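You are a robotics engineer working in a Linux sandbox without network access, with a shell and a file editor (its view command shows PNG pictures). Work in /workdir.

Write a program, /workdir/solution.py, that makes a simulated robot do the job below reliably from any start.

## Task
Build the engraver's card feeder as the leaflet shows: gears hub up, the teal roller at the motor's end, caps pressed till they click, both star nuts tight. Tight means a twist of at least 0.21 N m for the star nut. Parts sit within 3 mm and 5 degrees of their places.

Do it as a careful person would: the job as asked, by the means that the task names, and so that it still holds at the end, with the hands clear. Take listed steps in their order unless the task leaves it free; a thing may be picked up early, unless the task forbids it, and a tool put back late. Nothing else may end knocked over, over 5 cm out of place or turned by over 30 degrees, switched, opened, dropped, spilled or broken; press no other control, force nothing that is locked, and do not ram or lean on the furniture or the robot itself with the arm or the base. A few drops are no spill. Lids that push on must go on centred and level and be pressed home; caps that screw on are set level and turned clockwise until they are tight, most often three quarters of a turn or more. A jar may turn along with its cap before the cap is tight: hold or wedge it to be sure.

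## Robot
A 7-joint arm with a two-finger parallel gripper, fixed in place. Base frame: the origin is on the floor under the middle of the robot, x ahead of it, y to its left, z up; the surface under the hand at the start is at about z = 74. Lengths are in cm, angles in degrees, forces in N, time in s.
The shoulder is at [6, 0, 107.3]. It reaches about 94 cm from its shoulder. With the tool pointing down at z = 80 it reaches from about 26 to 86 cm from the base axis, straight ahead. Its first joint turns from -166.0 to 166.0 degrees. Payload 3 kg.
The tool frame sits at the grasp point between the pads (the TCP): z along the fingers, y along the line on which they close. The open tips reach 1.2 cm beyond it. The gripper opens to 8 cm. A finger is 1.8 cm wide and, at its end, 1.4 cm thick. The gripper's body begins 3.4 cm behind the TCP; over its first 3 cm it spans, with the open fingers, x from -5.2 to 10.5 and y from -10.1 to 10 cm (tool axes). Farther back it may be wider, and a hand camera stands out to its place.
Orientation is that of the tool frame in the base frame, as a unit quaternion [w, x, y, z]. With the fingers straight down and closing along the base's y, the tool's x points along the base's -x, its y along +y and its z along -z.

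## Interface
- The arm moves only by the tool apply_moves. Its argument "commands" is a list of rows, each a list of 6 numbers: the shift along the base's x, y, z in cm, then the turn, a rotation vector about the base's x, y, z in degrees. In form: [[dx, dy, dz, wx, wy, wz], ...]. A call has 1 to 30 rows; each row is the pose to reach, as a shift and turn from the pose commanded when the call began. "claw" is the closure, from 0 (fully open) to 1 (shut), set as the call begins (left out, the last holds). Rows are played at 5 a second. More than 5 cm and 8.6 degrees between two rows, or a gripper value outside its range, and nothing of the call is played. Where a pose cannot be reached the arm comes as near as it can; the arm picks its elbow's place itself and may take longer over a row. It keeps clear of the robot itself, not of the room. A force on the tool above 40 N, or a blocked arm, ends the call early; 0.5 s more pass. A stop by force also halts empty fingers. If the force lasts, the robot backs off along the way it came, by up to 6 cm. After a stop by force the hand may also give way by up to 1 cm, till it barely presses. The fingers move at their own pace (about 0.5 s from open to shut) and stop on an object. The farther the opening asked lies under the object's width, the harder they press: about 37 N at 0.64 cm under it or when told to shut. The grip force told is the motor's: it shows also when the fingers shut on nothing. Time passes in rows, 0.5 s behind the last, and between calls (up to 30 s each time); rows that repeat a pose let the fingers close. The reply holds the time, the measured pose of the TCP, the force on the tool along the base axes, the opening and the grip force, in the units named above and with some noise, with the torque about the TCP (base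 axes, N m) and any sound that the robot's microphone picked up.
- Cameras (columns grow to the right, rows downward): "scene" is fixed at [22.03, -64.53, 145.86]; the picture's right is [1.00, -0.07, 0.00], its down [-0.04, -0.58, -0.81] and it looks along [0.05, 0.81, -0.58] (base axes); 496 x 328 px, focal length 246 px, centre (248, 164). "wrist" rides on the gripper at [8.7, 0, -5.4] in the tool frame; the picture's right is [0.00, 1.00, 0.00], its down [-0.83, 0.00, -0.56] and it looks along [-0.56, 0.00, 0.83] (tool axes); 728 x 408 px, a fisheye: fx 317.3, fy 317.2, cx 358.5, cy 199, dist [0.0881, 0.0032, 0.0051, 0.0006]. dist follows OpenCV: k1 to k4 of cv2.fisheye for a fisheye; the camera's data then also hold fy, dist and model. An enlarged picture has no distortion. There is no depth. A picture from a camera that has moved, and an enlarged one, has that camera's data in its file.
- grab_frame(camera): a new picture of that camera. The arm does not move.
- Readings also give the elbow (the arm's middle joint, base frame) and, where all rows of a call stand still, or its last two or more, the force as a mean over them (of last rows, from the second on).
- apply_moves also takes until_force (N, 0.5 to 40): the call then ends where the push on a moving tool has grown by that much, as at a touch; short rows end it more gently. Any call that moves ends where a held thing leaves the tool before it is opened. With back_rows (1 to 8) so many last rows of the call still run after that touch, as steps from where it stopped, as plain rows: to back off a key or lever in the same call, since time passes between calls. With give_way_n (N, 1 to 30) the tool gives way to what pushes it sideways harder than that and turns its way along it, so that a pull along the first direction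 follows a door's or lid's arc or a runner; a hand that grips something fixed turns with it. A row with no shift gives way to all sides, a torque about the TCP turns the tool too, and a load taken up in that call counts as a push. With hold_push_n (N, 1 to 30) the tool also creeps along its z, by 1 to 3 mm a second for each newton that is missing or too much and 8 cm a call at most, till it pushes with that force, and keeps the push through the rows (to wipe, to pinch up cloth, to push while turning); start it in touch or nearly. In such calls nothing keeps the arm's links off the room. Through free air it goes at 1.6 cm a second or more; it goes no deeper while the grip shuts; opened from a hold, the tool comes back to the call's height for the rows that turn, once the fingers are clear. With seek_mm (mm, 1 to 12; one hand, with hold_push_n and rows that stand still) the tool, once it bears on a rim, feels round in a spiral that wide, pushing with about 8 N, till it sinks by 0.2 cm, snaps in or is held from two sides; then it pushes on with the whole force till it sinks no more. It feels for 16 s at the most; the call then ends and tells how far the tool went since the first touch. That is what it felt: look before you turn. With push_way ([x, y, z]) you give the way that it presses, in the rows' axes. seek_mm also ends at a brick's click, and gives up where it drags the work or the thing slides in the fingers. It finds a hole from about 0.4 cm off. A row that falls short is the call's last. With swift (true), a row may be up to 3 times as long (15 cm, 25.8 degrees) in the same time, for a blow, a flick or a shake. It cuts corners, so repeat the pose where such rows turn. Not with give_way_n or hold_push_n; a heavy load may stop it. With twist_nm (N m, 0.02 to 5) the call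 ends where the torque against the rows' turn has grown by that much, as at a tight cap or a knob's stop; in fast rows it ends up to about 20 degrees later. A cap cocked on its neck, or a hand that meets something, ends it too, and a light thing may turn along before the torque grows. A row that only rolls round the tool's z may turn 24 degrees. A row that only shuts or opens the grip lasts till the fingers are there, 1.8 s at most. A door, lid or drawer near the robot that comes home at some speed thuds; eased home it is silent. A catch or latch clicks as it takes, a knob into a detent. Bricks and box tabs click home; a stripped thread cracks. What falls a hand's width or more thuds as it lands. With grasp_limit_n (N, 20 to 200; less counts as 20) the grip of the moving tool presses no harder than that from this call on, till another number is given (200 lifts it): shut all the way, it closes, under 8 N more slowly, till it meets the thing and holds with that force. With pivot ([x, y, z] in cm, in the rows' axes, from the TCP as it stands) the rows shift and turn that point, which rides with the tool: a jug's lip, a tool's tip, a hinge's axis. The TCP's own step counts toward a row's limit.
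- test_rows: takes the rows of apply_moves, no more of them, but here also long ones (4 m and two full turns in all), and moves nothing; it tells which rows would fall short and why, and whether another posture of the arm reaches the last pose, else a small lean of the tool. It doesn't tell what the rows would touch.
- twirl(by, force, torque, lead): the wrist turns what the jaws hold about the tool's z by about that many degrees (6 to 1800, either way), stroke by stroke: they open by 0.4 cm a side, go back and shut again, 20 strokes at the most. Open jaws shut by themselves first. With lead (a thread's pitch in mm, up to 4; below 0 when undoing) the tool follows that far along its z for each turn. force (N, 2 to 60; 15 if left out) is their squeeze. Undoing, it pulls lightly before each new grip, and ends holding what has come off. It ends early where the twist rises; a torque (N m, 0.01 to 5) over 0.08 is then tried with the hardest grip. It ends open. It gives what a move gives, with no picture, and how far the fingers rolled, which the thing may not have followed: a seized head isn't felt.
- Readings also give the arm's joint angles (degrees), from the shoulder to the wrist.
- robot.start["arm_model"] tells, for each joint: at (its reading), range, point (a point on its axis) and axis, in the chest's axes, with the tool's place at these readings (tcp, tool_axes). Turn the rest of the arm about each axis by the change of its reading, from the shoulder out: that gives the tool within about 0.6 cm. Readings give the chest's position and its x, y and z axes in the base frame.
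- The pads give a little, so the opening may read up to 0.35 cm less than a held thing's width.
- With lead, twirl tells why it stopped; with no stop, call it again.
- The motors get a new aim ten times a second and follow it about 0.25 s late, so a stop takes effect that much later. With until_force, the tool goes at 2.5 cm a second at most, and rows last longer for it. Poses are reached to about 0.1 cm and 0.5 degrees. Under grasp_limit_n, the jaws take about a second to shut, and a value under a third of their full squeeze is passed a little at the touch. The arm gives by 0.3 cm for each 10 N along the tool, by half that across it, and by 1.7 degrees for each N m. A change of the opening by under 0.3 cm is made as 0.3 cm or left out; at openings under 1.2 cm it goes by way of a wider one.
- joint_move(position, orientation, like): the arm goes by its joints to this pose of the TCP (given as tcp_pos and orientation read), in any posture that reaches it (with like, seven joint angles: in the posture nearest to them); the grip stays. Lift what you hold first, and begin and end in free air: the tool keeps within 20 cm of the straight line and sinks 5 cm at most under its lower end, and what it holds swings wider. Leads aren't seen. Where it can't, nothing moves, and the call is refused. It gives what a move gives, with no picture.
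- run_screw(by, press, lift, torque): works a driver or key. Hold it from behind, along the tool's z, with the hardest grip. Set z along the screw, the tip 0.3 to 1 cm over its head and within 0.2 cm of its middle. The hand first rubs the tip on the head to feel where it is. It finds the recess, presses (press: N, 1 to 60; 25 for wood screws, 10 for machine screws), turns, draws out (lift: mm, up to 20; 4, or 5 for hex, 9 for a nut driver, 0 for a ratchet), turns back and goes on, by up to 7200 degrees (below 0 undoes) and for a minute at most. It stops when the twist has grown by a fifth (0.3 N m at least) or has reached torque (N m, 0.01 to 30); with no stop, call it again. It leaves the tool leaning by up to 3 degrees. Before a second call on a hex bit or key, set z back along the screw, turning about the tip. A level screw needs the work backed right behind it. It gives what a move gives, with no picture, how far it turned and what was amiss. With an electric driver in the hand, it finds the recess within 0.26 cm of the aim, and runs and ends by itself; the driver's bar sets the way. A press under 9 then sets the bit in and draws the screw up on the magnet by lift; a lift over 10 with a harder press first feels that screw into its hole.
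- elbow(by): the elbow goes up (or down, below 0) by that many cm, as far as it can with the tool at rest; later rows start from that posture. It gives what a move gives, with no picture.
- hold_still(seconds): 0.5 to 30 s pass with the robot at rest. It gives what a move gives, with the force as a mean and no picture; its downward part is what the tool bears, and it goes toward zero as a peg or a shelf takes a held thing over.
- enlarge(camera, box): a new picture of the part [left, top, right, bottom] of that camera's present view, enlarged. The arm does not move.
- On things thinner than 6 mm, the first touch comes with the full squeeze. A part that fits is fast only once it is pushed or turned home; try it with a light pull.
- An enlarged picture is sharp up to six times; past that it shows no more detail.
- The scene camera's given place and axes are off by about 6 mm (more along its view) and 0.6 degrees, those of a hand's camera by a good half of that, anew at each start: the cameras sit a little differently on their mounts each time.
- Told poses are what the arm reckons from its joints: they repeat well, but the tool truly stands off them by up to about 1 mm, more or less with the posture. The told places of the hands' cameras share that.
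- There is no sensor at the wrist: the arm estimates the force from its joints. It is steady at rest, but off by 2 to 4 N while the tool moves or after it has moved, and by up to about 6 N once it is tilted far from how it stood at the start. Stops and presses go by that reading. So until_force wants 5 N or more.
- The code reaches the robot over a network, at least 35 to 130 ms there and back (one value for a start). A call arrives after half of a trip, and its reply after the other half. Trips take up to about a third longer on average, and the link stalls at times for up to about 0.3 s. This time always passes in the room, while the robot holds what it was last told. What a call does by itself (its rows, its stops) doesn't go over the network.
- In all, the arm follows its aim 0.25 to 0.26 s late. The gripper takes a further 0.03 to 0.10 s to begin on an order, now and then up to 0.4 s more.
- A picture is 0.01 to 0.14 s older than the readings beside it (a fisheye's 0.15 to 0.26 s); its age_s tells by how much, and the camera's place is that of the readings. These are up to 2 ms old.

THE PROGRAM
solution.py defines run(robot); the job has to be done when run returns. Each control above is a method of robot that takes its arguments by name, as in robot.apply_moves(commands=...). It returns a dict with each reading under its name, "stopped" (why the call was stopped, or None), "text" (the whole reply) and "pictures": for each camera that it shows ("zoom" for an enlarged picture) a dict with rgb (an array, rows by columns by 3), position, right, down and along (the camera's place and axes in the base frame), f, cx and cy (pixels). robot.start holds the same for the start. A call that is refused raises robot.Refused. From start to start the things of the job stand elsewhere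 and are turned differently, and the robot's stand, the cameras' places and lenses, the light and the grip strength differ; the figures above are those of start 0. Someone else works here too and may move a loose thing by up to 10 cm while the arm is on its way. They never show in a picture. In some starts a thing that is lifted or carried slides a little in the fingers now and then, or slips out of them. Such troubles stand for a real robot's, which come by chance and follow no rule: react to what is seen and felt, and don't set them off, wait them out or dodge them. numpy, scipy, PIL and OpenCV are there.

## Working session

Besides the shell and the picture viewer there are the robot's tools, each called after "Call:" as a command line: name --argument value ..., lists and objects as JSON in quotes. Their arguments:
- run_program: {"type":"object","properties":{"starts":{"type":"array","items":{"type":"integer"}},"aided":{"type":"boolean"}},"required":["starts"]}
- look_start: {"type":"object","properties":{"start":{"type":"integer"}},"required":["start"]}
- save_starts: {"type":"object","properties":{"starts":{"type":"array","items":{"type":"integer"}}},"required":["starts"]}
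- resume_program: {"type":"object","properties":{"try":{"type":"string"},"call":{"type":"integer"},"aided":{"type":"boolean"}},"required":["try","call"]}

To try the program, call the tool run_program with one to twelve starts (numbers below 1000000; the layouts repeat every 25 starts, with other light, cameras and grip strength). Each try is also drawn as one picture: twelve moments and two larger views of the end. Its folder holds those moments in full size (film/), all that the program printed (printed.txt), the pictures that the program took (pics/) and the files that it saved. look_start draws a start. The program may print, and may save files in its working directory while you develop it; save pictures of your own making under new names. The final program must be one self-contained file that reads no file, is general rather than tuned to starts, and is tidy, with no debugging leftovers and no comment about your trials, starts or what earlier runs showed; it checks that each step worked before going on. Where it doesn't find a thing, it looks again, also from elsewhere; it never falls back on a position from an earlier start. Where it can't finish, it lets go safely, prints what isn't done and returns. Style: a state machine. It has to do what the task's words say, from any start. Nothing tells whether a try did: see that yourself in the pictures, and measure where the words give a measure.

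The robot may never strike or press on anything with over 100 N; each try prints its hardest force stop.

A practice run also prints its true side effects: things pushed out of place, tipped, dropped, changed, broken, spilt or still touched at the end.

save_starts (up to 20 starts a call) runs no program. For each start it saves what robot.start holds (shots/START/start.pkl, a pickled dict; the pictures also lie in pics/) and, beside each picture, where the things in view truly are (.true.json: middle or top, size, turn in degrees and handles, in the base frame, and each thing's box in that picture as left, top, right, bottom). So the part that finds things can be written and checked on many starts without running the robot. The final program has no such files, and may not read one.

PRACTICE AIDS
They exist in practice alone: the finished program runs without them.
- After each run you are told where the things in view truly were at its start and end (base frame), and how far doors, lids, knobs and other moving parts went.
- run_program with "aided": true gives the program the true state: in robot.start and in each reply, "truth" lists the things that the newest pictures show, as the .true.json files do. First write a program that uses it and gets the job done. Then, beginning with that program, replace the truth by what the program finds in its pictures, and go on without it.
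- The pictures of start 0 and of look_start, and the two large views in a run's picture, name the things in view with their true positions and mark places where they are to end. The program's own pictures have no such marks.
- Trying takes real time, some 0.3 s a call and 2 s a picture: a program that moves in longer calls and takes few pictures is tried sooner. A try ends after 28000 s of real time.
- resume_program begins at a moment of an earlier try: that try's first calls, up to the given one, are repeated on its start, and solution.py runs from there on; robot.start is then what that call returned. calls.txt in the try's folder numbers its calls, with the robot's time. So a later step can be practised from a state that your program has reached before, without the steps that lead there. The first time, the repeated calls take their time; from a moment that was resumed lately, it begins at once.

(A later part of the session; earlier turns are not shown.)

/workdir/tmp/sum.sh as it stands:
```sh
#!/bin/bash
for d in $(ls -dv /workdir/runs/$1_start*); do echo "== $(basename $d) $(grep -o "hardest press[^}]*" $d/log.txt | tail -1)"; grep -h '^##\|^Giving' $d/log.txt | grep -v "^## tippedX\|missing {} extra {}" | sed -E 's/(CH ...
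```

Call:
run_program --starts '[17,3,5,7,9,11,13,2,6,10]'

```text
start 17: the program ran to its end; ended at 1543 s after 680 calls; force stops 0; side effects: none; picture: runs/039_start17/film.png
truly, at the start (base frame, cm): feeder chassis middle [50.5, 24.7, 78.1], turned 128.0 degrees; feeder deck middle [40.5, 53.5, 75.7], turned -56.0 degrees; bearing bar middle [47.0, 57.9, 75.8], turned -56.0 degrees; drive gear middle [33.3, 23.2, 74.6], turned -131.0 degrees; drive roller middle [44.2, 11.5, 75.1], turned 22.0 degrees; cleaning roller middle [65.3, 2.5, 75.1], turned -79.0 degrees; drive gear middle [28.8, 30.5, 74.6], turned -29.0 degrees; drive roller middle [55.8, -1.1, 75.1], turned -28.0 degrees; pinch roller middle [77.0, 4.9, 75.1], turned -76.0 degrees; drive gear middle [31.0, 53.2, 74.6], turned 97.0 degrees; drive roller middle [63.3, -4.6, 75.1], turned 156.0 degrees; pinch roller middle [59.6, 3.2, 75.1], turned -13.0 degrees; idler gear middle [36.5, 35.1, 74.6], turned -178.0 degrees; spacer sleeve middle [83.2, 9.9, 75.2], turned 131.0 degrees; idler gear middle [24.3, 48.7, 74.6], turned 114.0 degrees; shaft cap middle [64.2, 14.7, 74.7], turned -71.0 degrees
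truly, at the end (base frame, cm): feeder chassis middle [50.4, 24.6, 78.1], turned 128.0 degrees; feeder deck middle [51.9, 25.8, 77.2], turned 128.0 degrees; bearing bar middle [50.9, 25.1, 80.3], turned -52.0 degrees; drive gear middle [54.4, 20.6, 76.0], turned -161.0 degrees; drive roller middle [54.3, 20.6, 78.6], turned 40.0 degrees; cleaning roller middle [56.4, 22.2, 78.6], turned -76.0 degrees; drive gear middle [51.0, 25.0, 76.0], turned -51.0 degrees; drive roller middle [50.9, 25.0, 78.6], turned 0.0 degrees; pinch roller middle [49.6, 31.0, 78.6], turned -74.0 degrees; drive gear middle [47.5, 29.5, 76.0], turned 94.0 degrees; drive roller middle [47.5, 29.4, 78.6], turned -156.0 degrees; pinch roller middle [53.0, 26.6, 78.6], turned 126.0 degrees; spacer sleeve middle [45.5, 32.1, 78.7], turned 35.0 degrees; shaft cap middle [56.4, 22.2, 80.5], turned 24.0 degrees; shaft cap middle [53.0, 26.6, 80.5], turned -54.0 degrees; shaft cap middle [49.6, 31.0, 80.5], turned -69.0 degrees

start 3: the program ran to its end; ended at 634 s after 195 calls; force stops 0; side effects: none; picture: runs/039_start3/film.png
truly, at the start (base frame, cm): feeder chassis middle [48.4, 39.1, 78.1], turned 168.0 degrees; feeder deck middle [33.2, 65.2, 75.7], turned -41.0 degrees; bearing bar middle [38.3, 71.1, 75.8], turned -41.0 degrees; drive gear middle [32.9, 50.7, 74.6], turned -29.0 degrees; drive roller middle [42.9, 15.6, 75.1], turned 150.0 degrees; cleaning roller middle [69.1, 23.0, 75.1], turned -74.0 degrees; drive gear middle [26.1, 47.1, 74.6], turned -43.0 degrees; drive roller middle [62.6, 13.0, 75.1], turned -137.0 degrees; pinch roller middle [56.9, 7.5, 75.1], turned -128.0 degrees; drive gear middle [15.0, 63.3, 74.6], turned 8.0 degrees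; drive roller middle [64.7, 5.5, 75.1], turned -39.0 degrees; pinch roller middle [57.6, 24.5, 75.1], turned -49.0 degrees; idler gear middle [28.3, 55.4, 74.6], turned 61.0 degrees; spacer sleeve middle [30.8, 35.5, 75.2], turned 53.0 degrees; idler gear middle [20.1, 45.1, 74.6], turned 178.0 degrees; spacer sleeve middle [71.2, 8.0, 75.2], turned 176.0 degrees
truly, at the end (base frame, cm): feeder chassis middle [48.4, 39.1, 78.1], turned 168.0 degrees; feeder deck middle [33.2, 65.2, 75.7], turned -41.0 degrees; bearing bar middle [38.3, 71.1, 75.8], turned -41.0 degrees; drive gear middle [54.0, 38.5, 76.0], turned -11.0 degrees; drive roller middle [42.9, 15.6, 75.1], turned 150.0 degrees; cleaning roller middle [69.1, 23.0, 75.1], turned -74.0 degrees; drive gear middle [46.4, 42.0, 76.7], turned -75.0 degrees; drive roller middle [62.6, 13.0, 75.1], turned -137.0 degrees; pinch roller middle [56.9, 7.5, 75.1], turned -128.0 degrees; drive gear middle [48.5, 39.8, 76.0], turned -7.0 degrees; drive roller middle [64.7, 5.5, 75.1], turned -39.0 degrees; pinch roller middle [57.6, 24.5, 75.1], turned -49.0 degrees; idler gear middle [28.3, 55.4, 74.6], turned 61.0 degrees; spacer sleeve middle [30.8, 35.5, 75.2], turned 53.0 degrees; idler gear middle [20.1, 45.1, 74.6], turned 178.0 degrees; spacer sleeve middle [71.2, 8.0, 75.2], turned 176.0 degrees

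start 5: the program ran to its end; ended at 953 s after 505 calls; force stops 0; side effects: none; picture: runs/039_start5/film.png
truly, at the start (base frame, cm): feeder chassis middle [46.9, 34.0, 78.1], turned -144.0 degrees; feeder deck middle [32.3, 64.6, 75.7], turned -42.0 degrees; bearing bar middle [37.5, 70.4, 75.8], turned -42.0 degrees; drive gear middle [33.1, 44.7, 74.6], turned 1.0 degrees; drive roller middle [62.2, 21.1, 75.1], turned -156.0 degrees; cleaning roller middle [65.3, 34.0, 75.1], turned 129.0 degrees; drive gear middle [29.6, 37.5, 74.6], turned 142.0 degrees; drive roller middle [61.1, 5.9, 75.1], turned 86.0 degrees; pinch roller middle [69.6, 8.1, 75.1], turned -73.0 degrees; drive gear middle [28.4, 57.3, 74.6], turned -42.0 degrees; drive roller middle [78.1, 11.7, 75.1], turned -35.0 degrees; pinch roller middle [57.7, 26.7, 75.1], turned -116.0 degrees; spacer sleeve middle [60.2, 31.0, 75.2], turned 28.0 degrees; shaft cap middle [60.3, 47.8, 74.7], turned -98.0 degrees; shaft cap middle [68.3, 30.4, 74.7], turned -162.0 degrees; shaft cap middle [84.1, 17.4, 74.7], turned -122.0 degrees
truly, at the end (base frame, cm): feeder chassis middle [46.9, 34.0, 78.1], turned -145.0 degrees; feeder deck middle [45.6, 35.6, 77.2], turned -144.0 degrees; bearing bar middle [37.5, 70.4, 75.8], turned -42.0 degrees; drive gear middle [51.1, 37.8, 76.0], turned 66.0 degrees; drive roller middle [52.3, 35.9, 78.7], turned -140.0 degrees; cleaning roller middle [65.3, 34.0, 75.1], turned 129.0 degrees; drive gear middle [46.5, 34.6, 76.0], turned 107.0 degrees; drive roller middle [51.0, 37.9, 80.4], turned 110.0 degrees; pinch roller middle [69.6, 8.1, 75.1], turned -73.0 degrees; drive gear middle [41.9, 31.3, 76.0], turned -72.0 degrees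; drive roller middle [78.1, 11.7, 75.1], turned -35.0 degrees; pinch roller middle [57.7, 26.7, 75.1], turned -116.0 degrees; idler gear middle [48.8, 36.2, 76.0], turned -157.0 degrees; spacer sleeve middle [77.8, 28.5, 75.2], turned -133.0 degrees; spacer sleeve middle [60.2, 31.0, 75.2], turned 28.0 degrees; shaft cap middle [60.3, 47.8, 74.7], turned -98.0 degrees

start 7: the program ran to its end; ended at 1303 s after 618 calls; force stops 0; side effects: none; picture: runs/039_start7/film.png
truly, at the start (base frame, cm): feeder chassis middle [53.8, 26.2, 78.1], turned 50.0 degrees; feeder deck middle [41.3, 51.2, 75.7], turned -59.0 degrees; bearing bar middle [47.9, 55.3, 75.8], turned -59.0 degrees; drive gear middle [47.9, 38.8, 74.6], turned 164.0 degrees; drive roller middle [43.3, 13.8, 75.1], turned -145.0 degrees; cleaning roller middle [60.7, 4.8, 75.1], turned -67.0 degrees; drive gear middle [31.0, 31.1, 74.6], turned -134.0 degrees; drive roller middle [43.3, 5.0, 75.1], turned -91.0 degrees; pinch roller middle [63.3, -3.5, 75.1], turned -26.0 degrees; drive gear middle [21.3, 57.6, 74.6], turned -5.0 degrees; drive roller middle [55.4, -0.4, 75.1], turned 77.0 degrees; pinch roller middle [59.1, 11.8, 75.1], turned -180.0 degrees; idler gear middle [37.6, 33.5, 74.6], turned 160.0 degrees; spacer sleeve middle [49.2, 6.8, 75.2], turned -31.0 degrees; idler gear middle [19.1, 43.9, 74.6], turned -122.0 degrees; spacer sleeve middle [36.4, 17.7, 75.2], turned 42.0 degrees
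truly, at the end (base frame, cm): feeder chassis middle [53.8, 26.2, 78.1], turned 50.0 degrees; feeder deck middle [55.3, 25.0, 77.2], turned 50.0 degrees; bearing bar middle [54.3, 25.8, 80.3], turned -130.0 degrees; drive gear middle [50.7, 21.5, 76.0], turned 74.0 degrees; drive roller middle [50.7, 21.5, 78.6], turned 155.0 degrees; cleaning roller middle [52.7, 19.9, 78.6], turned 33.0 degrees; drive gear middle [54.3, 25.8, 76.0], turned -119.0 degrees; drive roller middle [54.3, 25.8, 78.6], turned -46.0 degrees; pinch roller middle [59.9, 28.4, 78.6], turned 73.0 degrees; drive gear middle [57.9, 30.1, 76.0], turned 25.0 degrees; drive roller middle [57.9, 30.1, 78.6], turned 16.0 degrees; pinch roller middle [56.3, 24.1, 78.6], turned -110.0 degrees; spacer sleeve middle [60.1, 32.7, 78.7], turned -11.0 degrees; spacer sleeve middle [48.5, 18.9, 78.7], turned 40.0 degrees; shaft cap middle [52.7, 19.8, 80.5], turned 164.0 degrees; shaft cap middle [59.9, 28.4, 80.5], turned -33.0 degrees

start 9: the program ran to its end; ended at 1033 s after 425 calls; force stops 0; side effects: none; picture: runs/039_start9/film.png
truly, at the start (base frame, cm): feeder chassis middle [62.1, 4.4, 78.1], turned -178.0 degrees; feeder deck middle [56.3, 42.8, 75.7], turned -87.0 degrees; bearing bar middle [64.0, 43.3, 75.8], turned -87.0 degrees; drive gear middle [56.3, 15.4, 74.6], turned 91.0 degrees; drive roller middle [39.8, 4.0, 75.1], turned -162.0 degrees; cleaning roller middle [66.2, -5.6, 75.1], turned -177.0 degrees; drive gear middle [44.9, 20.8, 74.6], turned 160.0 degrees; drive roller middle [48.0, -6.4, 75.1], turned -35.0 degrees; pinch roller middle [42.4, -10.6, 75.1], turned 153.0 degrees; drive gear middle [46.9, 37.4, 74.6], turned -132.0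 degrees; drive roller middle [49.8, -13.1, 75.1], turned -20.0 degrees; pinch roller middle [44.8, -0.2, 75.1], turned -91.0 degrees; idler gear middle [38.7, 24.4, 74.6], turned 13.0 degrees; spacer sleeve middle [52.2, -23.6, 75.2], turned 157.0 degrees; idler gear middle [36.9, 31.4, 74.6], turned 123.0 degrees; spacer sleeve middle [43.6, 11.6, 75.2], turned -141.0 degrees
truly, at the end (base frame, cm): feeder chassis middle [62.1, 4.4, 78.1], turned -178.0 degrees; feeder deck middle [56.3, 42.8, 75.7], turned -87.0 degrees; bearing bar middle [64.0, 43.3, 75.8], turned -87.0 degrees; drive gear middle [62.1, 5.1, 78.9], turned -31.0 degrees; drive roller middle [39.8, 4.0, 75.1], turned -162.0 degrees; cleaning roller middle [66.2, -5.6, 75.1], turned -177.0 degrees; drive gear middle [67.7, 5.2, 76.0], turned -139.0 degrees; drive roller middle [48.0, -6.4, 75.1], turned -35.0 degrees; pinch roller middle [42.4, -10.6, 75.1], turned 153.0 degrees; drive gear middle [60.3, 5.5, 76.9], turned 92.0 degrees; drive roller middle [49.8, -13.1, 75.1], turned -20.0 degrees; pinch roller middle [44.8, -0.2, 75.1], turned -91.0 degrees; idler gear middle [38.7, 24.4, 74.6], turned 13.0 degrees; idler gear middle [36.9, 31.4, 74.6], turned 123.0 degrees; spacer sleeve middle [43.6, 11.6, 75.2], turned -141.0 degrees; shaft cap middle [61.4, -14.3, 74.7], turned 80.0 degrees

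start 11: the program ran to its end; ended at 367 s after 155 calls; force stops 0; side effects: none; picture: runs/039_start11/film.png
truly, at the start (base frame, cm): feeder chassis middle [43.6, 30.3, 78.1], turned -133.0 degrees; feeder deck middle [40.0, 57.0, 75.7], turned -64.0 degrees; bearing bar middle [47.0, 60.4, 75.8], turned -64.0 degrees; drive gear middle [35.7, 46.0, 74.6], turned -77.0 degrees; drive roller middle [46.5, 14.3, 75.1], turned 73.0 degrees; cleaning roller middle [55.0, 17.9, 75.1], turned -53.0 degrees; drive gear middle [29.8, 53.8, 74.6], turned -36.0 degrees; drive roller middle [50.2, 7.8, 75.1], turned -91.0 degrees; pinch roller middle [56.6, -4.9, 75.1], turned -17.0 degrees; drive gear middle [21.7, 63.0, 74.6], turned -19.0 degrees; drive roller middle [55.7, 1.9, 75.1], turned -36.0 degrees; pinch roller middle [56.5, 11.4, 75.1], turned -107.0 degrees; idler gear middle [24.8, 37.5, 74.6], turned 37.0 degrees; spacer sleeve middle [52.4, 21.8, 75.2], turned 122.0 degrees; idler gear middle [26.9, 42.9, 74.6], turned -103.0 degrees; spacer sleeve middle [65.2, 26.2, 75.2], turned -98.0 degrees
truly, at the end (base frame, cm): feeder chassis middle [43.6, 30.3, 78.1], turned -133.0 degrees; feeder deck middle [40.0, 57.0, 75.7], turned -64.0 degrees; bearing bar middle [47.0, 60.4, 75.8], turned -64.0 degrees; drive gear middle [46.9, 34.9, 76.0], turned -85.0 degrees; drive roller middle [46.5, 14.3, 75.1], turned 73.0 degrees; cleaning roller middle [55.0, 17.9, 75.1], turned -53.0 degrees; drive gear middle [43.8, 34.3, 76.0], turned -77.0 degrees; drive roller middle [50.2, 7.8, 75.1], turned -91.0 degrees; pinch roller middle [56.6, -4.9, 75.1], turned -17.0 degrees; drive gear middle [43.1, 30.8, 76.0], turned -42.0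 degrees; drive roller middle [55.7, 1.9, 75.1], turned -36.0 degrees; pinch roller middle [56.5, 11.4, 75.1], turned -107.0 degrees; idler gear middle [24.8, 37.5, 74.6], turned 37.0 degrees; spacer sleeve middle [52.4, 21.8, 75.2], turned 122.0 degrees; idler gear middle [26.9, 42.9, 74.6], turned -103.0 degrees; spacer sleeve middle [65.2, 26.2, 75.2], turned -98.0 degrees

start 13: the program ran to its end; ended at 1442 s after 692 calls; force stops 0; side effects: none; picture: runs/039_start13/film.png
truly, at the start (base frame, cm): feeder chassis middle [46.3, 32.0, 78.1], turned -147.0 degrees; feeder deck middle [35.8, 54.1, 75.7], turned -43.0 degrees; bearing bar middle [41.2, 59.8, 75.8], turned -43.0 degrees; drive gear middle [29.6, 45.7, 74.6], turned -102.0 degrees; drive roller middle [45.0, 10.8, 75.1], turned -34.0 degrees; cleaning roller middle [55.8, 11.0, 75.1], turned 168.0 degrees; drive gear middle [22.0, 48.6, 74.6], turned -100.0 degrees; drive roller middle [50.5, 17.0, 75.1], turned -29.0 degrees; pinch roller middle [63.1, 21.5, 75.1], turned -62.0 degrees; drive gear middle [20.3, 62.2, 74.6], turned -103.0 degrees; drive roller middle [54.7, 0.3, 75.1], turned -19.0 degrees; pinch roller middle [58.1, 15.3, 75.1], turned 76.0 degrees; idler gear middle [22.7, 37.9, 74.6], turned -79.0 degrees; spacer sleeve middle [75.1, 17.2, 75.2], turned -19.0 degrees; spacer sleeve middle [61.5, 4.7, 75.2], turned 131.0 degrees; shaft cap middle [64.5, 33.5, 74.7], turned -11.0 degrees
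truly, at the end (base frame, cm): feeder chassis middle [46.2, 32.0, 78.1], turned -147.0 degrees; feeder deck middle [45.2, 33.6, 77.2], turned -147.0 degrees; bearing bar middle [45.8, 32.5, 80.3], turned -147.0 degrees; drive roller middle [45.9, 32.5, 78.6], turned -11.0 degrees; cleaning roller middle [49.1, 37.8, 78.6], turned 52.0 degrees; drive roller middle [50.6, 35.6, 78.6], turned 11.0 degrees; pinch roller middle [44.5, 34.7, 78.6], turned -4.0 degrees; drive roller middle [41.2, 29.5, 78.6], turned -6.0 degrees; pinch roller middle [39.8, 31.7, 78.6], turned 133.0 degrees; spacer sleeve middle [38.3, 27.6, 78.7], turned -74.0 degrees; shaft cap middle [49.1, 37.8, 80.5], turned 45.0 degrees; shaft cap middle [44.4, 34.7, 80.5], turned -63.0 degrees; shaft cap middle [39.7, 31.7, 80.5], turned -180.0 degrees; star nut middle [53.4, 37.5, 81.5], turned -89.0 degrees; star nut middle [38.3, 27.6, 81.5], turned 180.0 degrees; deck rest middle [37.7, 56.2, 74.7], turned -43.0 degrees

start 2: the program ran to its end; ended at 1355 s after 659 calls; force stops 0; side effects: none; picture: runs/039_start2/film.png
truly, at the start (base frame, cm): feeder chassis middle [50.0, 26.4, 78.1], turned 16.0 degrees; feeder deck middle [44.2, 51.5, 75.7], turned -53.0 degrees; bearing bar middle [50.5, 56.2, 75.8], turned -53.0 degrees; drive gear middle [33.8, 33.8, 74.6], turned 54.0 degrees; drive roller middle [60.1, -1.0, 75.1], turned -147.0 degrees; cleaning roller middle [64.0, 2.1, 75.1], turned -105.0 degrees; drive gear middle [40.9, 38.3, 74.6], turned -45.0 degrees; drive roller middle [76.4, 13.7, 75.1], turned -103.0 degrees; pinch roller middle [79.1, -6.3, 75.1], turned 51.0 degrees; drive gear middle [36.5, 63.4, 74.6], turned 153.0 degrees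; drive roller middle [62.0, -8.3, 75.1], turned -165.0 degrees; pinch roller middle [54.6, 13.1, 75.1], turned -77.0 degrees; idler gear middle [25.4, 37.9, 74.6], turned 124.0 degrees; spacer sleeve middle [67.6, -6.2, 75.2], turned -116.0 degrees; idler gear middle [26.0, 47.6, 74.6], turned 118.0 degrees; spacer sleeve middle [69.4, -18.5, 75.2], turned 61.0 degrees
truly, at the end (base frame, cm): feeder chassis middle [49.9, 26.3, 78.1], turned 16.0 degrees; feeder deck middle [50.4, 24.5, 77.2], turned 16.0 degrees; bearing bar middle [50.2, 25.7, 80.3], turned -164.0 degrees; drive gear middle [50.1, 25.7, 76.0], turned 35.0 degrees; drive roller middle [44.7, 24.2, 78.6], turned -41.0 degrees; cleaning roller middle [45.4, 21.7, 78.6], turned -44.0 degrees; drive gear middle [44.7, 24.2, 76.0], turned 11.0 degrees; drive roller middle [55.5, 27.2, 78.6], turned -168.0 degrees; pinch roller middle [56.2, 24.8, 78.6], turned 113.0 degrees; drive gear middle [55.5, 27.2, 76.0], turned 118.0 degrees; drive roller middle [50.1, 25.7, 78.6], turned -125.0 degrees; pinch roller middle [50.8, 23.2, 78.6], turned -58.0 degrees; shaft cap middle [45.4, 21.6, 80.5], turned 113.0 degrees; shaft cap middle [50.8, 23.2, 80.5], turned 141.0 degrees; shaft cap middle [56.2, 24.7, 80.5], turned 179.0 degrees; star nut middle [41.4, 23.2, 81.5], turned -73.0 degrees

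start 6: the program ran to its end; ended at 905 s after 531 calls; force stops 0; side effects: none; picture: runs/039_start6/film.png
truly, at the start (base frame, cm): feeder chassis middle [36.4, 33.9, 78.1], turned 179.0 degrees; feeder deck middle [25.8, 63.7, 75.7], turned -41.0 degrees; bearing bar middle [30.9, 69.6, 75.8], turned -41.0 degrees; drive gear middle [24.0, 44.2, 74.6], turned -142.0 degrees; drive roller middle [58.6, 18.5, 75.1], turned 74.0 degrees; cleaning roller middle [64.0, 28.0, 75.1], turned 19.0 degrees; drive gear middle [21.5, 55.7, 74.6], turned -42.0 degrees; drive roller middle [58.1, 29.1, 75.1], turned -34.0 degrees; pinch roller middle [66.6, 35.5, 75.1], turned 40.0 degrees; drive gear middle [12.4, 73.0, 74.6], turned -67.0 degrees; drive roller middle [49.8, 21.3, 75.1], turned -86.0 degrees; pinch roller middle [53.8, 24.7, 75.1], turned -38.0 degrees; idler gear middle [15.2, 44.5, 74.6], turned 117.0 degrees; spacer sleeve middle [56.1, 42.5, 75.2], turned -161.0 degrees; idler gear middle [14.8, 59.0, 74.6], turned -17.0 degrees; spacer sleeve middle [73.3, 14.0, 75.2], turned -5.0 degrees
truly, at the end (base frame, cm): feeder chassis middle [36.4, 33.9, 78.1], turned 179.0 degrees; feeder deck middle [36.5, 35.9, 77.2], turned 179.0 degrees; bearing bar middle [30.9, 69.6, 75.8], turned -41.0 degrees; drive roller middle [30.9, 34.7, 78.6], turned 143.0 degrees; drive roller middle [36.4, 34.6, 78.6], turned -16.0 degrees; drive roller middle [42.1, 34.5, 78.6], turned -28.0 degrees; star nut middle [71.3, 24.2, 74.8], turned -140.0 degrees; star nut middle [81.0, 20.4, 74.8], turned -27.0 degrees

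start 10: the program ran to its end; ended at 1244 s after 621 calls; force stops 0; side effects: none; picture: runs/039_start10/film.png
truly, at the start (base frame, cm): feeder chassis middle [43.3, 41.8, 78.1], turned 92.0 degrees; feeder deck middle [30.3, 65.2, 75.7], turned -42.0 degrees; bearing bar middle [35.5, 71.1, 75.8], turned -42.0 degrees; drive gear middle [30.7, 52.2, 74.6], turned 0.0 degrees; drive roller middle [61.8, 27.0, 75.1], turned -83.0 degrees; cleaning roller middle [65.0, 41.3, 75.1], turned -25.0 degrees; drive gear middle [22.9, 55.1, 74.6], turned -2.0 degrees; drive roller middle [67.3, 21.9, 75.1], turned 129.0 degrees; pinch roller middle [81.8, 37.1, 75.1], turned -41.0 degrees; drive gear middle [16.3, 71.2, 74.6], turned 172.0 degrees; drive roller middle [57.2, 17.7, 75.1], turned -60.0 degrees; pinch roller middle [63.3, 34.7, 75.1], turned 71.0 degrees; idler gear middle [26.3, 43.4, 74.6], turned -128.0 degrees; spacer sleeve middle [49.5, 63.0, 75.2], turned -137.0 degrees; idler gear middle [16.9, 57.5, 74.6], turned 165.0 degrees; spacer sleeve middle [76.8, 27.1, 75.2], turned -74.0 degrees
truly, at the end (base frame, cm): feeder chassis middle [42.1, 42.3, 78.1], turned 97.0 degrees; feeder deck middle [44.2, 42.5, 77.2], turned 97.0 degrees; bearing bar middle [42.9, 42.4, 80.3], turned -83.0 degrees; drive gear middle [43.6, 36.8, 76.0], turned -53.0 degrees; drive roller middle [43.5, 36.8, 78.6], turned -95.0 degrees; cleaning roller middle [46.1, 37.2, 78.6], turned -84.0 degrees; drive gear middle [42.9, 42.4, 76.0], turned -65.0 degrees; drive roller middle [42.1, 48.0, 78.6], turned 116.0 degrees; pinch roller middle [44.7, 48.2, 78.6], turned -69.0 degrees; drive gear middle [42.1, 47.9, 76.0], turned -161.0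 degrees; drive roller middle [42.8, 42.4, 78.6], turned -75.0 degrees; pinch roller middle [45.4, 42.7, 78.6], turned 15.0 degrees; spacer sleeve middle [44.0, 33.5, 78.7], turned -116.0 degrees; spacer sleeve middle [41.7, 51.3, 78.7], turned -38.0 degrees; shaft cap middle [44.7, 48.3, 80.5], turned -18.0 degrees; shaft cap middle [46.1, 37.2, 80.5], turned 120.0 degrees
```

```bash
cd /workdir; tmp/sum.sh 039 | sed -E 's/(PRE CHE ){3,}/PRE CHE... /' | cut -c1-230
```

```text
== 039_start2 
dropped 8 drive roller [ 5.  -3.4  9.5] c192
8 drive roller c216: take SEARCH@192 fit
9 drive roller c252: take SET_DOWN@223 fit
dropped 11 spacer sleeve [10.1 -4.1 10.1] c282
11 spacer sleeve c325: take SEARCH@282 take SET_DOWN@293 fit
dropped 13 red roller [ 0.2 -6.   9.1] c355
13 red roller c379: take SEARCH@355 fit
17 cap c506: take SET_DOWN@465 fit PRE CHE
19 star nut c594: take SET_DOWN@535 take ALI THR SCR CHE TIG CHE TIG CHE
20 star nut c658: take SET_DOWN@601 take ALI THR SCR CHE TIG CHE TIG CHE
END done 20 calls 659 real 3905 grip 39.0 CHO
== 039_start3 
dropped 2 drive gear [ 1.7 -1.4  9.9] c89
2 drive gear c119: CHO LOC GRA LOC SEARCH@75 take SEARCH@89 CHO LOC LOC fit
ing up: no drive gear is to be found where the hand can take it.
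END done 2 calls 195 real 1922 grip 22.5 CHO SEARCH@119 CHO SEARCH@122 CHO LOC LOC CHO SEARCH@154 CHO LOC CHO SEARCH@162 CHO LOC LOC CHO SEARCH@194
== 039_start5 
dropped 2 drive gear [ 2.3 -3.7  8.9] c70
2 drive gear c105: take SEARCH@70 CHO LOC GRA DRA SEARCH@81 fit
dropped 3 drive gear [ 5.4 -2.8 10.2] c130
3 drive gear c167: CHO LOC GRA LOC SEARCH@116 take SEARCH@130 CHO LOC GRA DRA SEARCH@141 fit
dropped 7 drive roller [-6.   2.8  9.5] c239
ing up: the step 'check' keeps failing.
END done 6 calls 505 real 2845 grip 39.0 take SEARCH@239 fit PRE CHE... PRE CHE
== 039_start6 
2 drive gear c110: take SEARCH@68 take SET_DOWN@80 fit
3 drive gear c145: take SET_DOWN@117 fit
4 idler gear c182: CHO LOC GRA LOC SEARCH@156 fit
dropped 14 red roller [-9.9 -5.9  7.4] c375
14 red roller c401: take SEARCH@375 fit
dropped 15 cap [-6.8 -4.3  9.5] c411
15 cap c443: take SEARCH@411 fit PRE CHE
ing up: no cap is to be found where the hand can take it.
END done 16 calls 531 real 2157 grip 36.7 CHO SEARCH... CHO SEARCH@531
== 039_start7 
dropped 3 drive gear [ 6.2  1.3 10. ] c90
3 drive gear c114: take SEARCH@90 fit
dropped 9 drive roller [ 0.4 -6.4  9.2] c227
9 drive roller c267: take SEARCH@227 take SET_DOWN@238 fit
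16 cap c438: CHO LOC GRA LOC SEARCH@406 fit PRE CHE
dropped 17 cap [ 6.9 -6.5  8.6] c448
17 cap c495: take SEARCH@448 take SET_DOWN@459 fit PRE CHE
END done 20 calls 618 real 3992 grip 39.7 CHO
== 039_start9 
1 drive gear c78: take SEARCH@51 CHO LOC fit
dropped 2 drive gear [ 0.2 -2.5  9.7] c88
ing up: the step 'check' keeps failing.
END done 1 calls 425 real 2493 grip 35.8 take SEARCH@88 CHO LOC LOC GRA CAR SET_DOWN@103 take SET_DOWN@119 take SEARCH@135 CHO LOC CHO SEARCH@144 take SET_DOWN@155 fit PRE CHE... PRE CHE
== 039_start10 
dropped 14 red roller [ 5.5 -6.3  8.9] c317
14 red roller c342: take SEARCH@317 fit
dropped 16 cap [ 2.8 -6.9  6.5] c380
16 cap c419: take SEARCH@380 take ALI CAR ALI THR REL CHE PRE CHE
17 cap c481: take SET_DOWN@426 take SET_DOWN@443 fit PRE CHE
20 star nut c620: take SET_DOWN@561 take ALI THR SCR CHE TIG CHE TIG CHE
END done 20 calls 621 real 3663 grip 36.8 CHO
== 039_start11 
dropped 2 drive gear [-0.9 -2.2  9.7] c70
2 drive gear c94: take SEARCH@70 fit
ing up: no drive gear is to be found where the hand can take it.
END done 2 calls 155 real 1363 grip 38.8 CHO LOC GRA DRA CHO SEARCH... CHO SEARCH@155
== 039_start13 
dropped 4 idler gear [-1.9 -2.   9.5] c110
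4 idler gear c134: take SEARCH@110 fit
7 drive roller c203: CHO LOC SEARCH@179 fit
dropped 9 drive roller [4.8 4.6 8.5] c233
9 drive roller c257: take SEARCH@233 fit
dropped 11 spacer sleeve [3.1 2.9 7.8] c287
11 spacer sleeve c311: take SEARCH@287 fit
dropped 12 teal roller [-5.4 -1.5 10. ] c321
12 teal roller c345: take SEARCH@321 fit
dropped 17 cap [ 0.4 -1.2  9.3] c453
17 cap c552: take SEARCH@453 take SET_DOWN@464 take SET_DOWN@481 take SET_DOWN@497 take SET_DOWN@514 fit PRE CHE
19 star nut c640: take SET_DOWN@581 take ALI THR SCR CHE TIG CHE TIG CHE
END done 20 calls 692 real 4054 grip 26.7 CHO
== 039_start17 
dropped 1 drive gear [5.8 2.5 9. ] c69
1 drive gear c95: CHO LOC GRA LOC SEARCH@55 take SEARCH@69 fit
dropped 11 spacer sleeve [-3.2 -6.4  8.3] c288
11 spacer sleeve c382: take SEARCH@288 CHO LOC CHO SEARCH@295 CHO LOC CHO SEARCH@301 take SET_DOWN@333 CHO LOC take SET_DOWN@351 fit
dropped 13 red roller [-9.5 -0.8 10.6] c412
13 red roller c436: take SEARCH@412 fit
dropped 15 cap [-8.4 -3.9  8.7] c466
15 cap c498: take SEARCH@466 fit PRE CHE
END done 20 calls 680 real 4298 grip 38.9 CHO
```

```bash
cd /workdir && for s in 3 5 6 9 11; do echo "== $s"; awk '/^## dropped/{buf=""} {buf=buf"\n"$0} END{print buf}' runs/039_start$s/log.txt | grep " top \|^SEARCH\|^DRAG\|^## " | cut -c1-100 | head -14; done; awk '/^## dropped 16/{p=1} /^## 16/{p=0} p' runs/039_start10/log.txt | cut -c1-200 | head -30
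```

```text
== 3
## dropped 2 drive gear [ 1.7 -1.4  9.9] c89
SEARCH  c89
   v26 top drive gear 0.93 [46.60 42.32 75.19] yaw -0.0 lean 0.0
   v26 top drive gear 0.90 [46.60 42.32 75.19] yaw -0.0 lean 0.0
   v27 top drive gear 0.85 [51.46 39.58 76.77] yaw -55.7 lean 90.0
   v27 top drive gear 0.89 [51.46 39.58 76.75] yaw 98.8 lean 89.9
   v27 top drive gear 0.78 [51.49 39.59 76.74] yaw -91.2 lean 90.2
   v27 top drive gear 0.80 [51.15 39.50 76.76] yaw 113.8 lean 89.8
## 2 drive gear c119: CHO LOC GRA LOC SEARCH@75 CHO LOC GRA CAR SEARCH@89 CHO LOC LOC CHO LOC GRA CA
SEARCH  c119
SEARCH  c122
   v39 top drive gear 0.78 [46.70 42.56 75.15] yaw -0.0 lean 0.0
   v39 top drive gear 0.72 [52.46 33.10 80.02] yaw 62.9 lean 87.4
   v46 top drive gear 0.79 [51.48 39.64 76.67] yaw -45.5 lean 90.0
== 5
## dropped 7 drive roller [-6.   2.8  9.5] c239
SEARCH  c239
## END done 6 calls 505 real 2845 grip 39.0 CHO LOC GRA CAR SEARCH@239 CHO LOC GRA CAR ALI THR REL C
== 6
## dropped 15 cap [-6.8 -4.3  9.5] c411
SEARCH  c411
## 15 cap c443: CHO LOC GRA CAR SEARCH@411 CHO LOC GRA CAR ALI THR REL CHE PRE CHE
SEARCH  c471
   v98 top cap 1.00 [44.27 39.11 75.18] yaw -0.0 lean 0.0
   v98 top cap 1.05 [44.14 39.10 76.56] yaw 180.0 lean 179.9
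   v98 top cap 1.05 [44.13 39.10 76.56] yaw 180.0 lean 179.9
SEARCH  c475
SEARCH  c500
SEARCH  c504
SEARCH  c531
## END done 16 calls 531 real 2157 grip 36.7 CHO SEARCH@471 CHO SEARCH@475 CHO SEARCH@500 CHO SEARCH
== 9
## dropped 2 drive gear [ 0.2 -2.5  9.7] c88
SEARCH  c88
   v26 top drive gear 0.90 [71.29 0.79 75.20] yaw 0.0 lean 0.0
   v26 top drive gear 0.97 [58.65 9.20 76.59] yaw 180.0 lean 179.9
   v26 top drive gear 0.98 [58.65 9.20 76.59] yaw -180.0 lean 180.0
   v26 top drive gear 0.95 [58.65 9.20 76.58] yaw 180.0 lean 179.9
   v27 top drive gear 1.03 [58.68 9.21 76.61] yaw 180.0 lean 180.0
   v27 top drive gear 1.03 [58.68 9.21 76.62] yaw -180.0 lean 180.0
   v28 top drive gear 1.00 [58.73 9.11 76.63] yaw 180.0 lean 179.9
   v28 top drive gear 0.98 [58.73 9.12 76.64] yaw 180.0 lean 179.9
   v28 top drive gear 0.96 [58.73 9.12 76.64] yaw -180.0 lean 179.9
   v28 top drive gear 0.96 [58.73 9.13 76.65] yaw 180.0 lean 179.9
SEARCH  c108
SEARCH  c123
== 11
## dropped 2 drive gear [-0.9 -2.2  9.7] c70
SEARCH  c70
   v23 top drive gear 0.96 [43.85 34.29 76.52] yaw 180.0 lean 179.9
   v23 top drive gear 0.96 [43.85 34.29 76.52] yaw 180.0 lean 179.9
   v23 top drive gear 0.81 [42.25 34.32 75.20] yaw -0.0 lean 0.0
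## 2 drive gear c94: CHO LOC GRA CAR SEARCH@70 CHO LOC GRA CAR ALI THR REL CHE
   v28 top drive gear 1.05 [43.73 34.32 76.43] yaw 180.0 lean 180.0
   v28 top drive gear 1.05 [43.73 34.32 76.43] yaw 180.0 lean 180.0
DRAG  c97
SEARCH  c97
   v29 top drive gear 0.72 [43.63 35.14 76.69] yaw -78.3 lean 91.8
   v29 top drive gear 0.87 [43.88 34.27 76.46] yaw 180.0 lean 179.9
   v29 top drive gear 0.90 [43.88 34.27 76.45] yaw 180.0 lean 179.9
SEARCH  c100
## dropped 16 cap [ 2.8 -6.9  6.5] c380
CARRY  c380
SEARCH  c380
  c381 t585 apply 1 {} -> [49.03, 44.01, 84.9] F[-0.1, 1.2, -0.8] w0.0 g23.8 q3 16 q7 1   
  c382 t586 apply 4 {'claw': 0.0} -> [44.79, 39.6, 98.43] F[-0.2, 1.3, -0.5] w7.99 g0.0 q3 19 q7 3   
   v83 small cap 0.95 TIPPED 90
CHOOSE cap in the middle c384
LOCATE  c384
  c385 t594 apply 9 {'claw': 0.0} -> [78.44, 38.72, 83.73] F[0.4, 0.9, 1.0] w7.99 g0.1 q3 16 q7 -32   
   v84 small cap 1.00, star nu 1.00
GRASP  c387
  c388 t599 apply 2 {'claw': np.float64(0.65)} -> [78.4, 38.51, 78.6] F[-0.4, 1.9, 1.2] w2.76 g0.1 q3 18 q7 -43   
  c389 t601 apply 4 {'until_force': 12} -> [78.42, 38.54, 75.55] F[-0.4, 0.9, 2.1] w2.76 g0.0 q3 18 q7 -44   
  c390 t602 apply 1 {'claw': 1.0} -> [78.41, 38.56, 75.56] F[-1.2, 1.2, 1.6] w1.3 g36.0 q3 18 q7 -44   
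  c391 t603 apply 2 {} -> [78.35, 38.53, 78.47] F[0.6, 1.1, 0.5] w1.3 g36.5 q3 18 q7 -43   
CARRY  c391
  c392 t607 apply 16 {} -> [46.53, 41.94, 84.54] F[0.7, 1.2, -1.0] w1.3 g35.9 q3 7 q7 6   
ALIGN  c392
   v85 fit chassis 0.15 [43.34 41.93 73.98] yaw 91.1 lean 0.0 moved [ 0.027 -0.091 -0.023][ 0.01 -0.04 -0.31]
   v85 flat chassis 0.39 [42.13 42.56 73.97] yaw 95.6 lean 0.1
   v86 held cap 0.77 [46.53 41.98 82.93] yaw 46.7 lean 0.5 local [0.393 0.041 1.584] exp [0.354 0.    1.578]
  c396 t612 apply 9 {} -> [40.24, 38.35, 100.79] F[0.6, 0.8, -0.2] w1.3 g36.2 q3 13 q7 1   
   v87 flat chassis 0.64 [42.14 42.37 74.06] yaw 97.3 lean 0.6
CARRY  c398
  c399 t617 apply 9 {} -> [45.55, 42.8, 84.52] F[-0.4, 1.1, 0.8] w1.3 g36.2 q3 10 q7 1   
ALIGN  c399
   v88 fit chassis 0.91 [42.20 42.45 74.01] yaw 97.4 lean 0.4 moved [ 0.077 -0.066  0.006][ 0.31 -0.16  0.06]
   v89 held cap 0.81 [45.49 42.77 82.89] yaw 52.2 lean 0.7 local [0.402 0.025 1.577] exp [0.393 0.041 1.584]
THREAD  c402
  c403 t620 apply 1 {} -> [45.6, 42.84, 84.54] F[-0.7, 1.5, 0.3] w1.3 g36.3 q3 10 q7 1   
```

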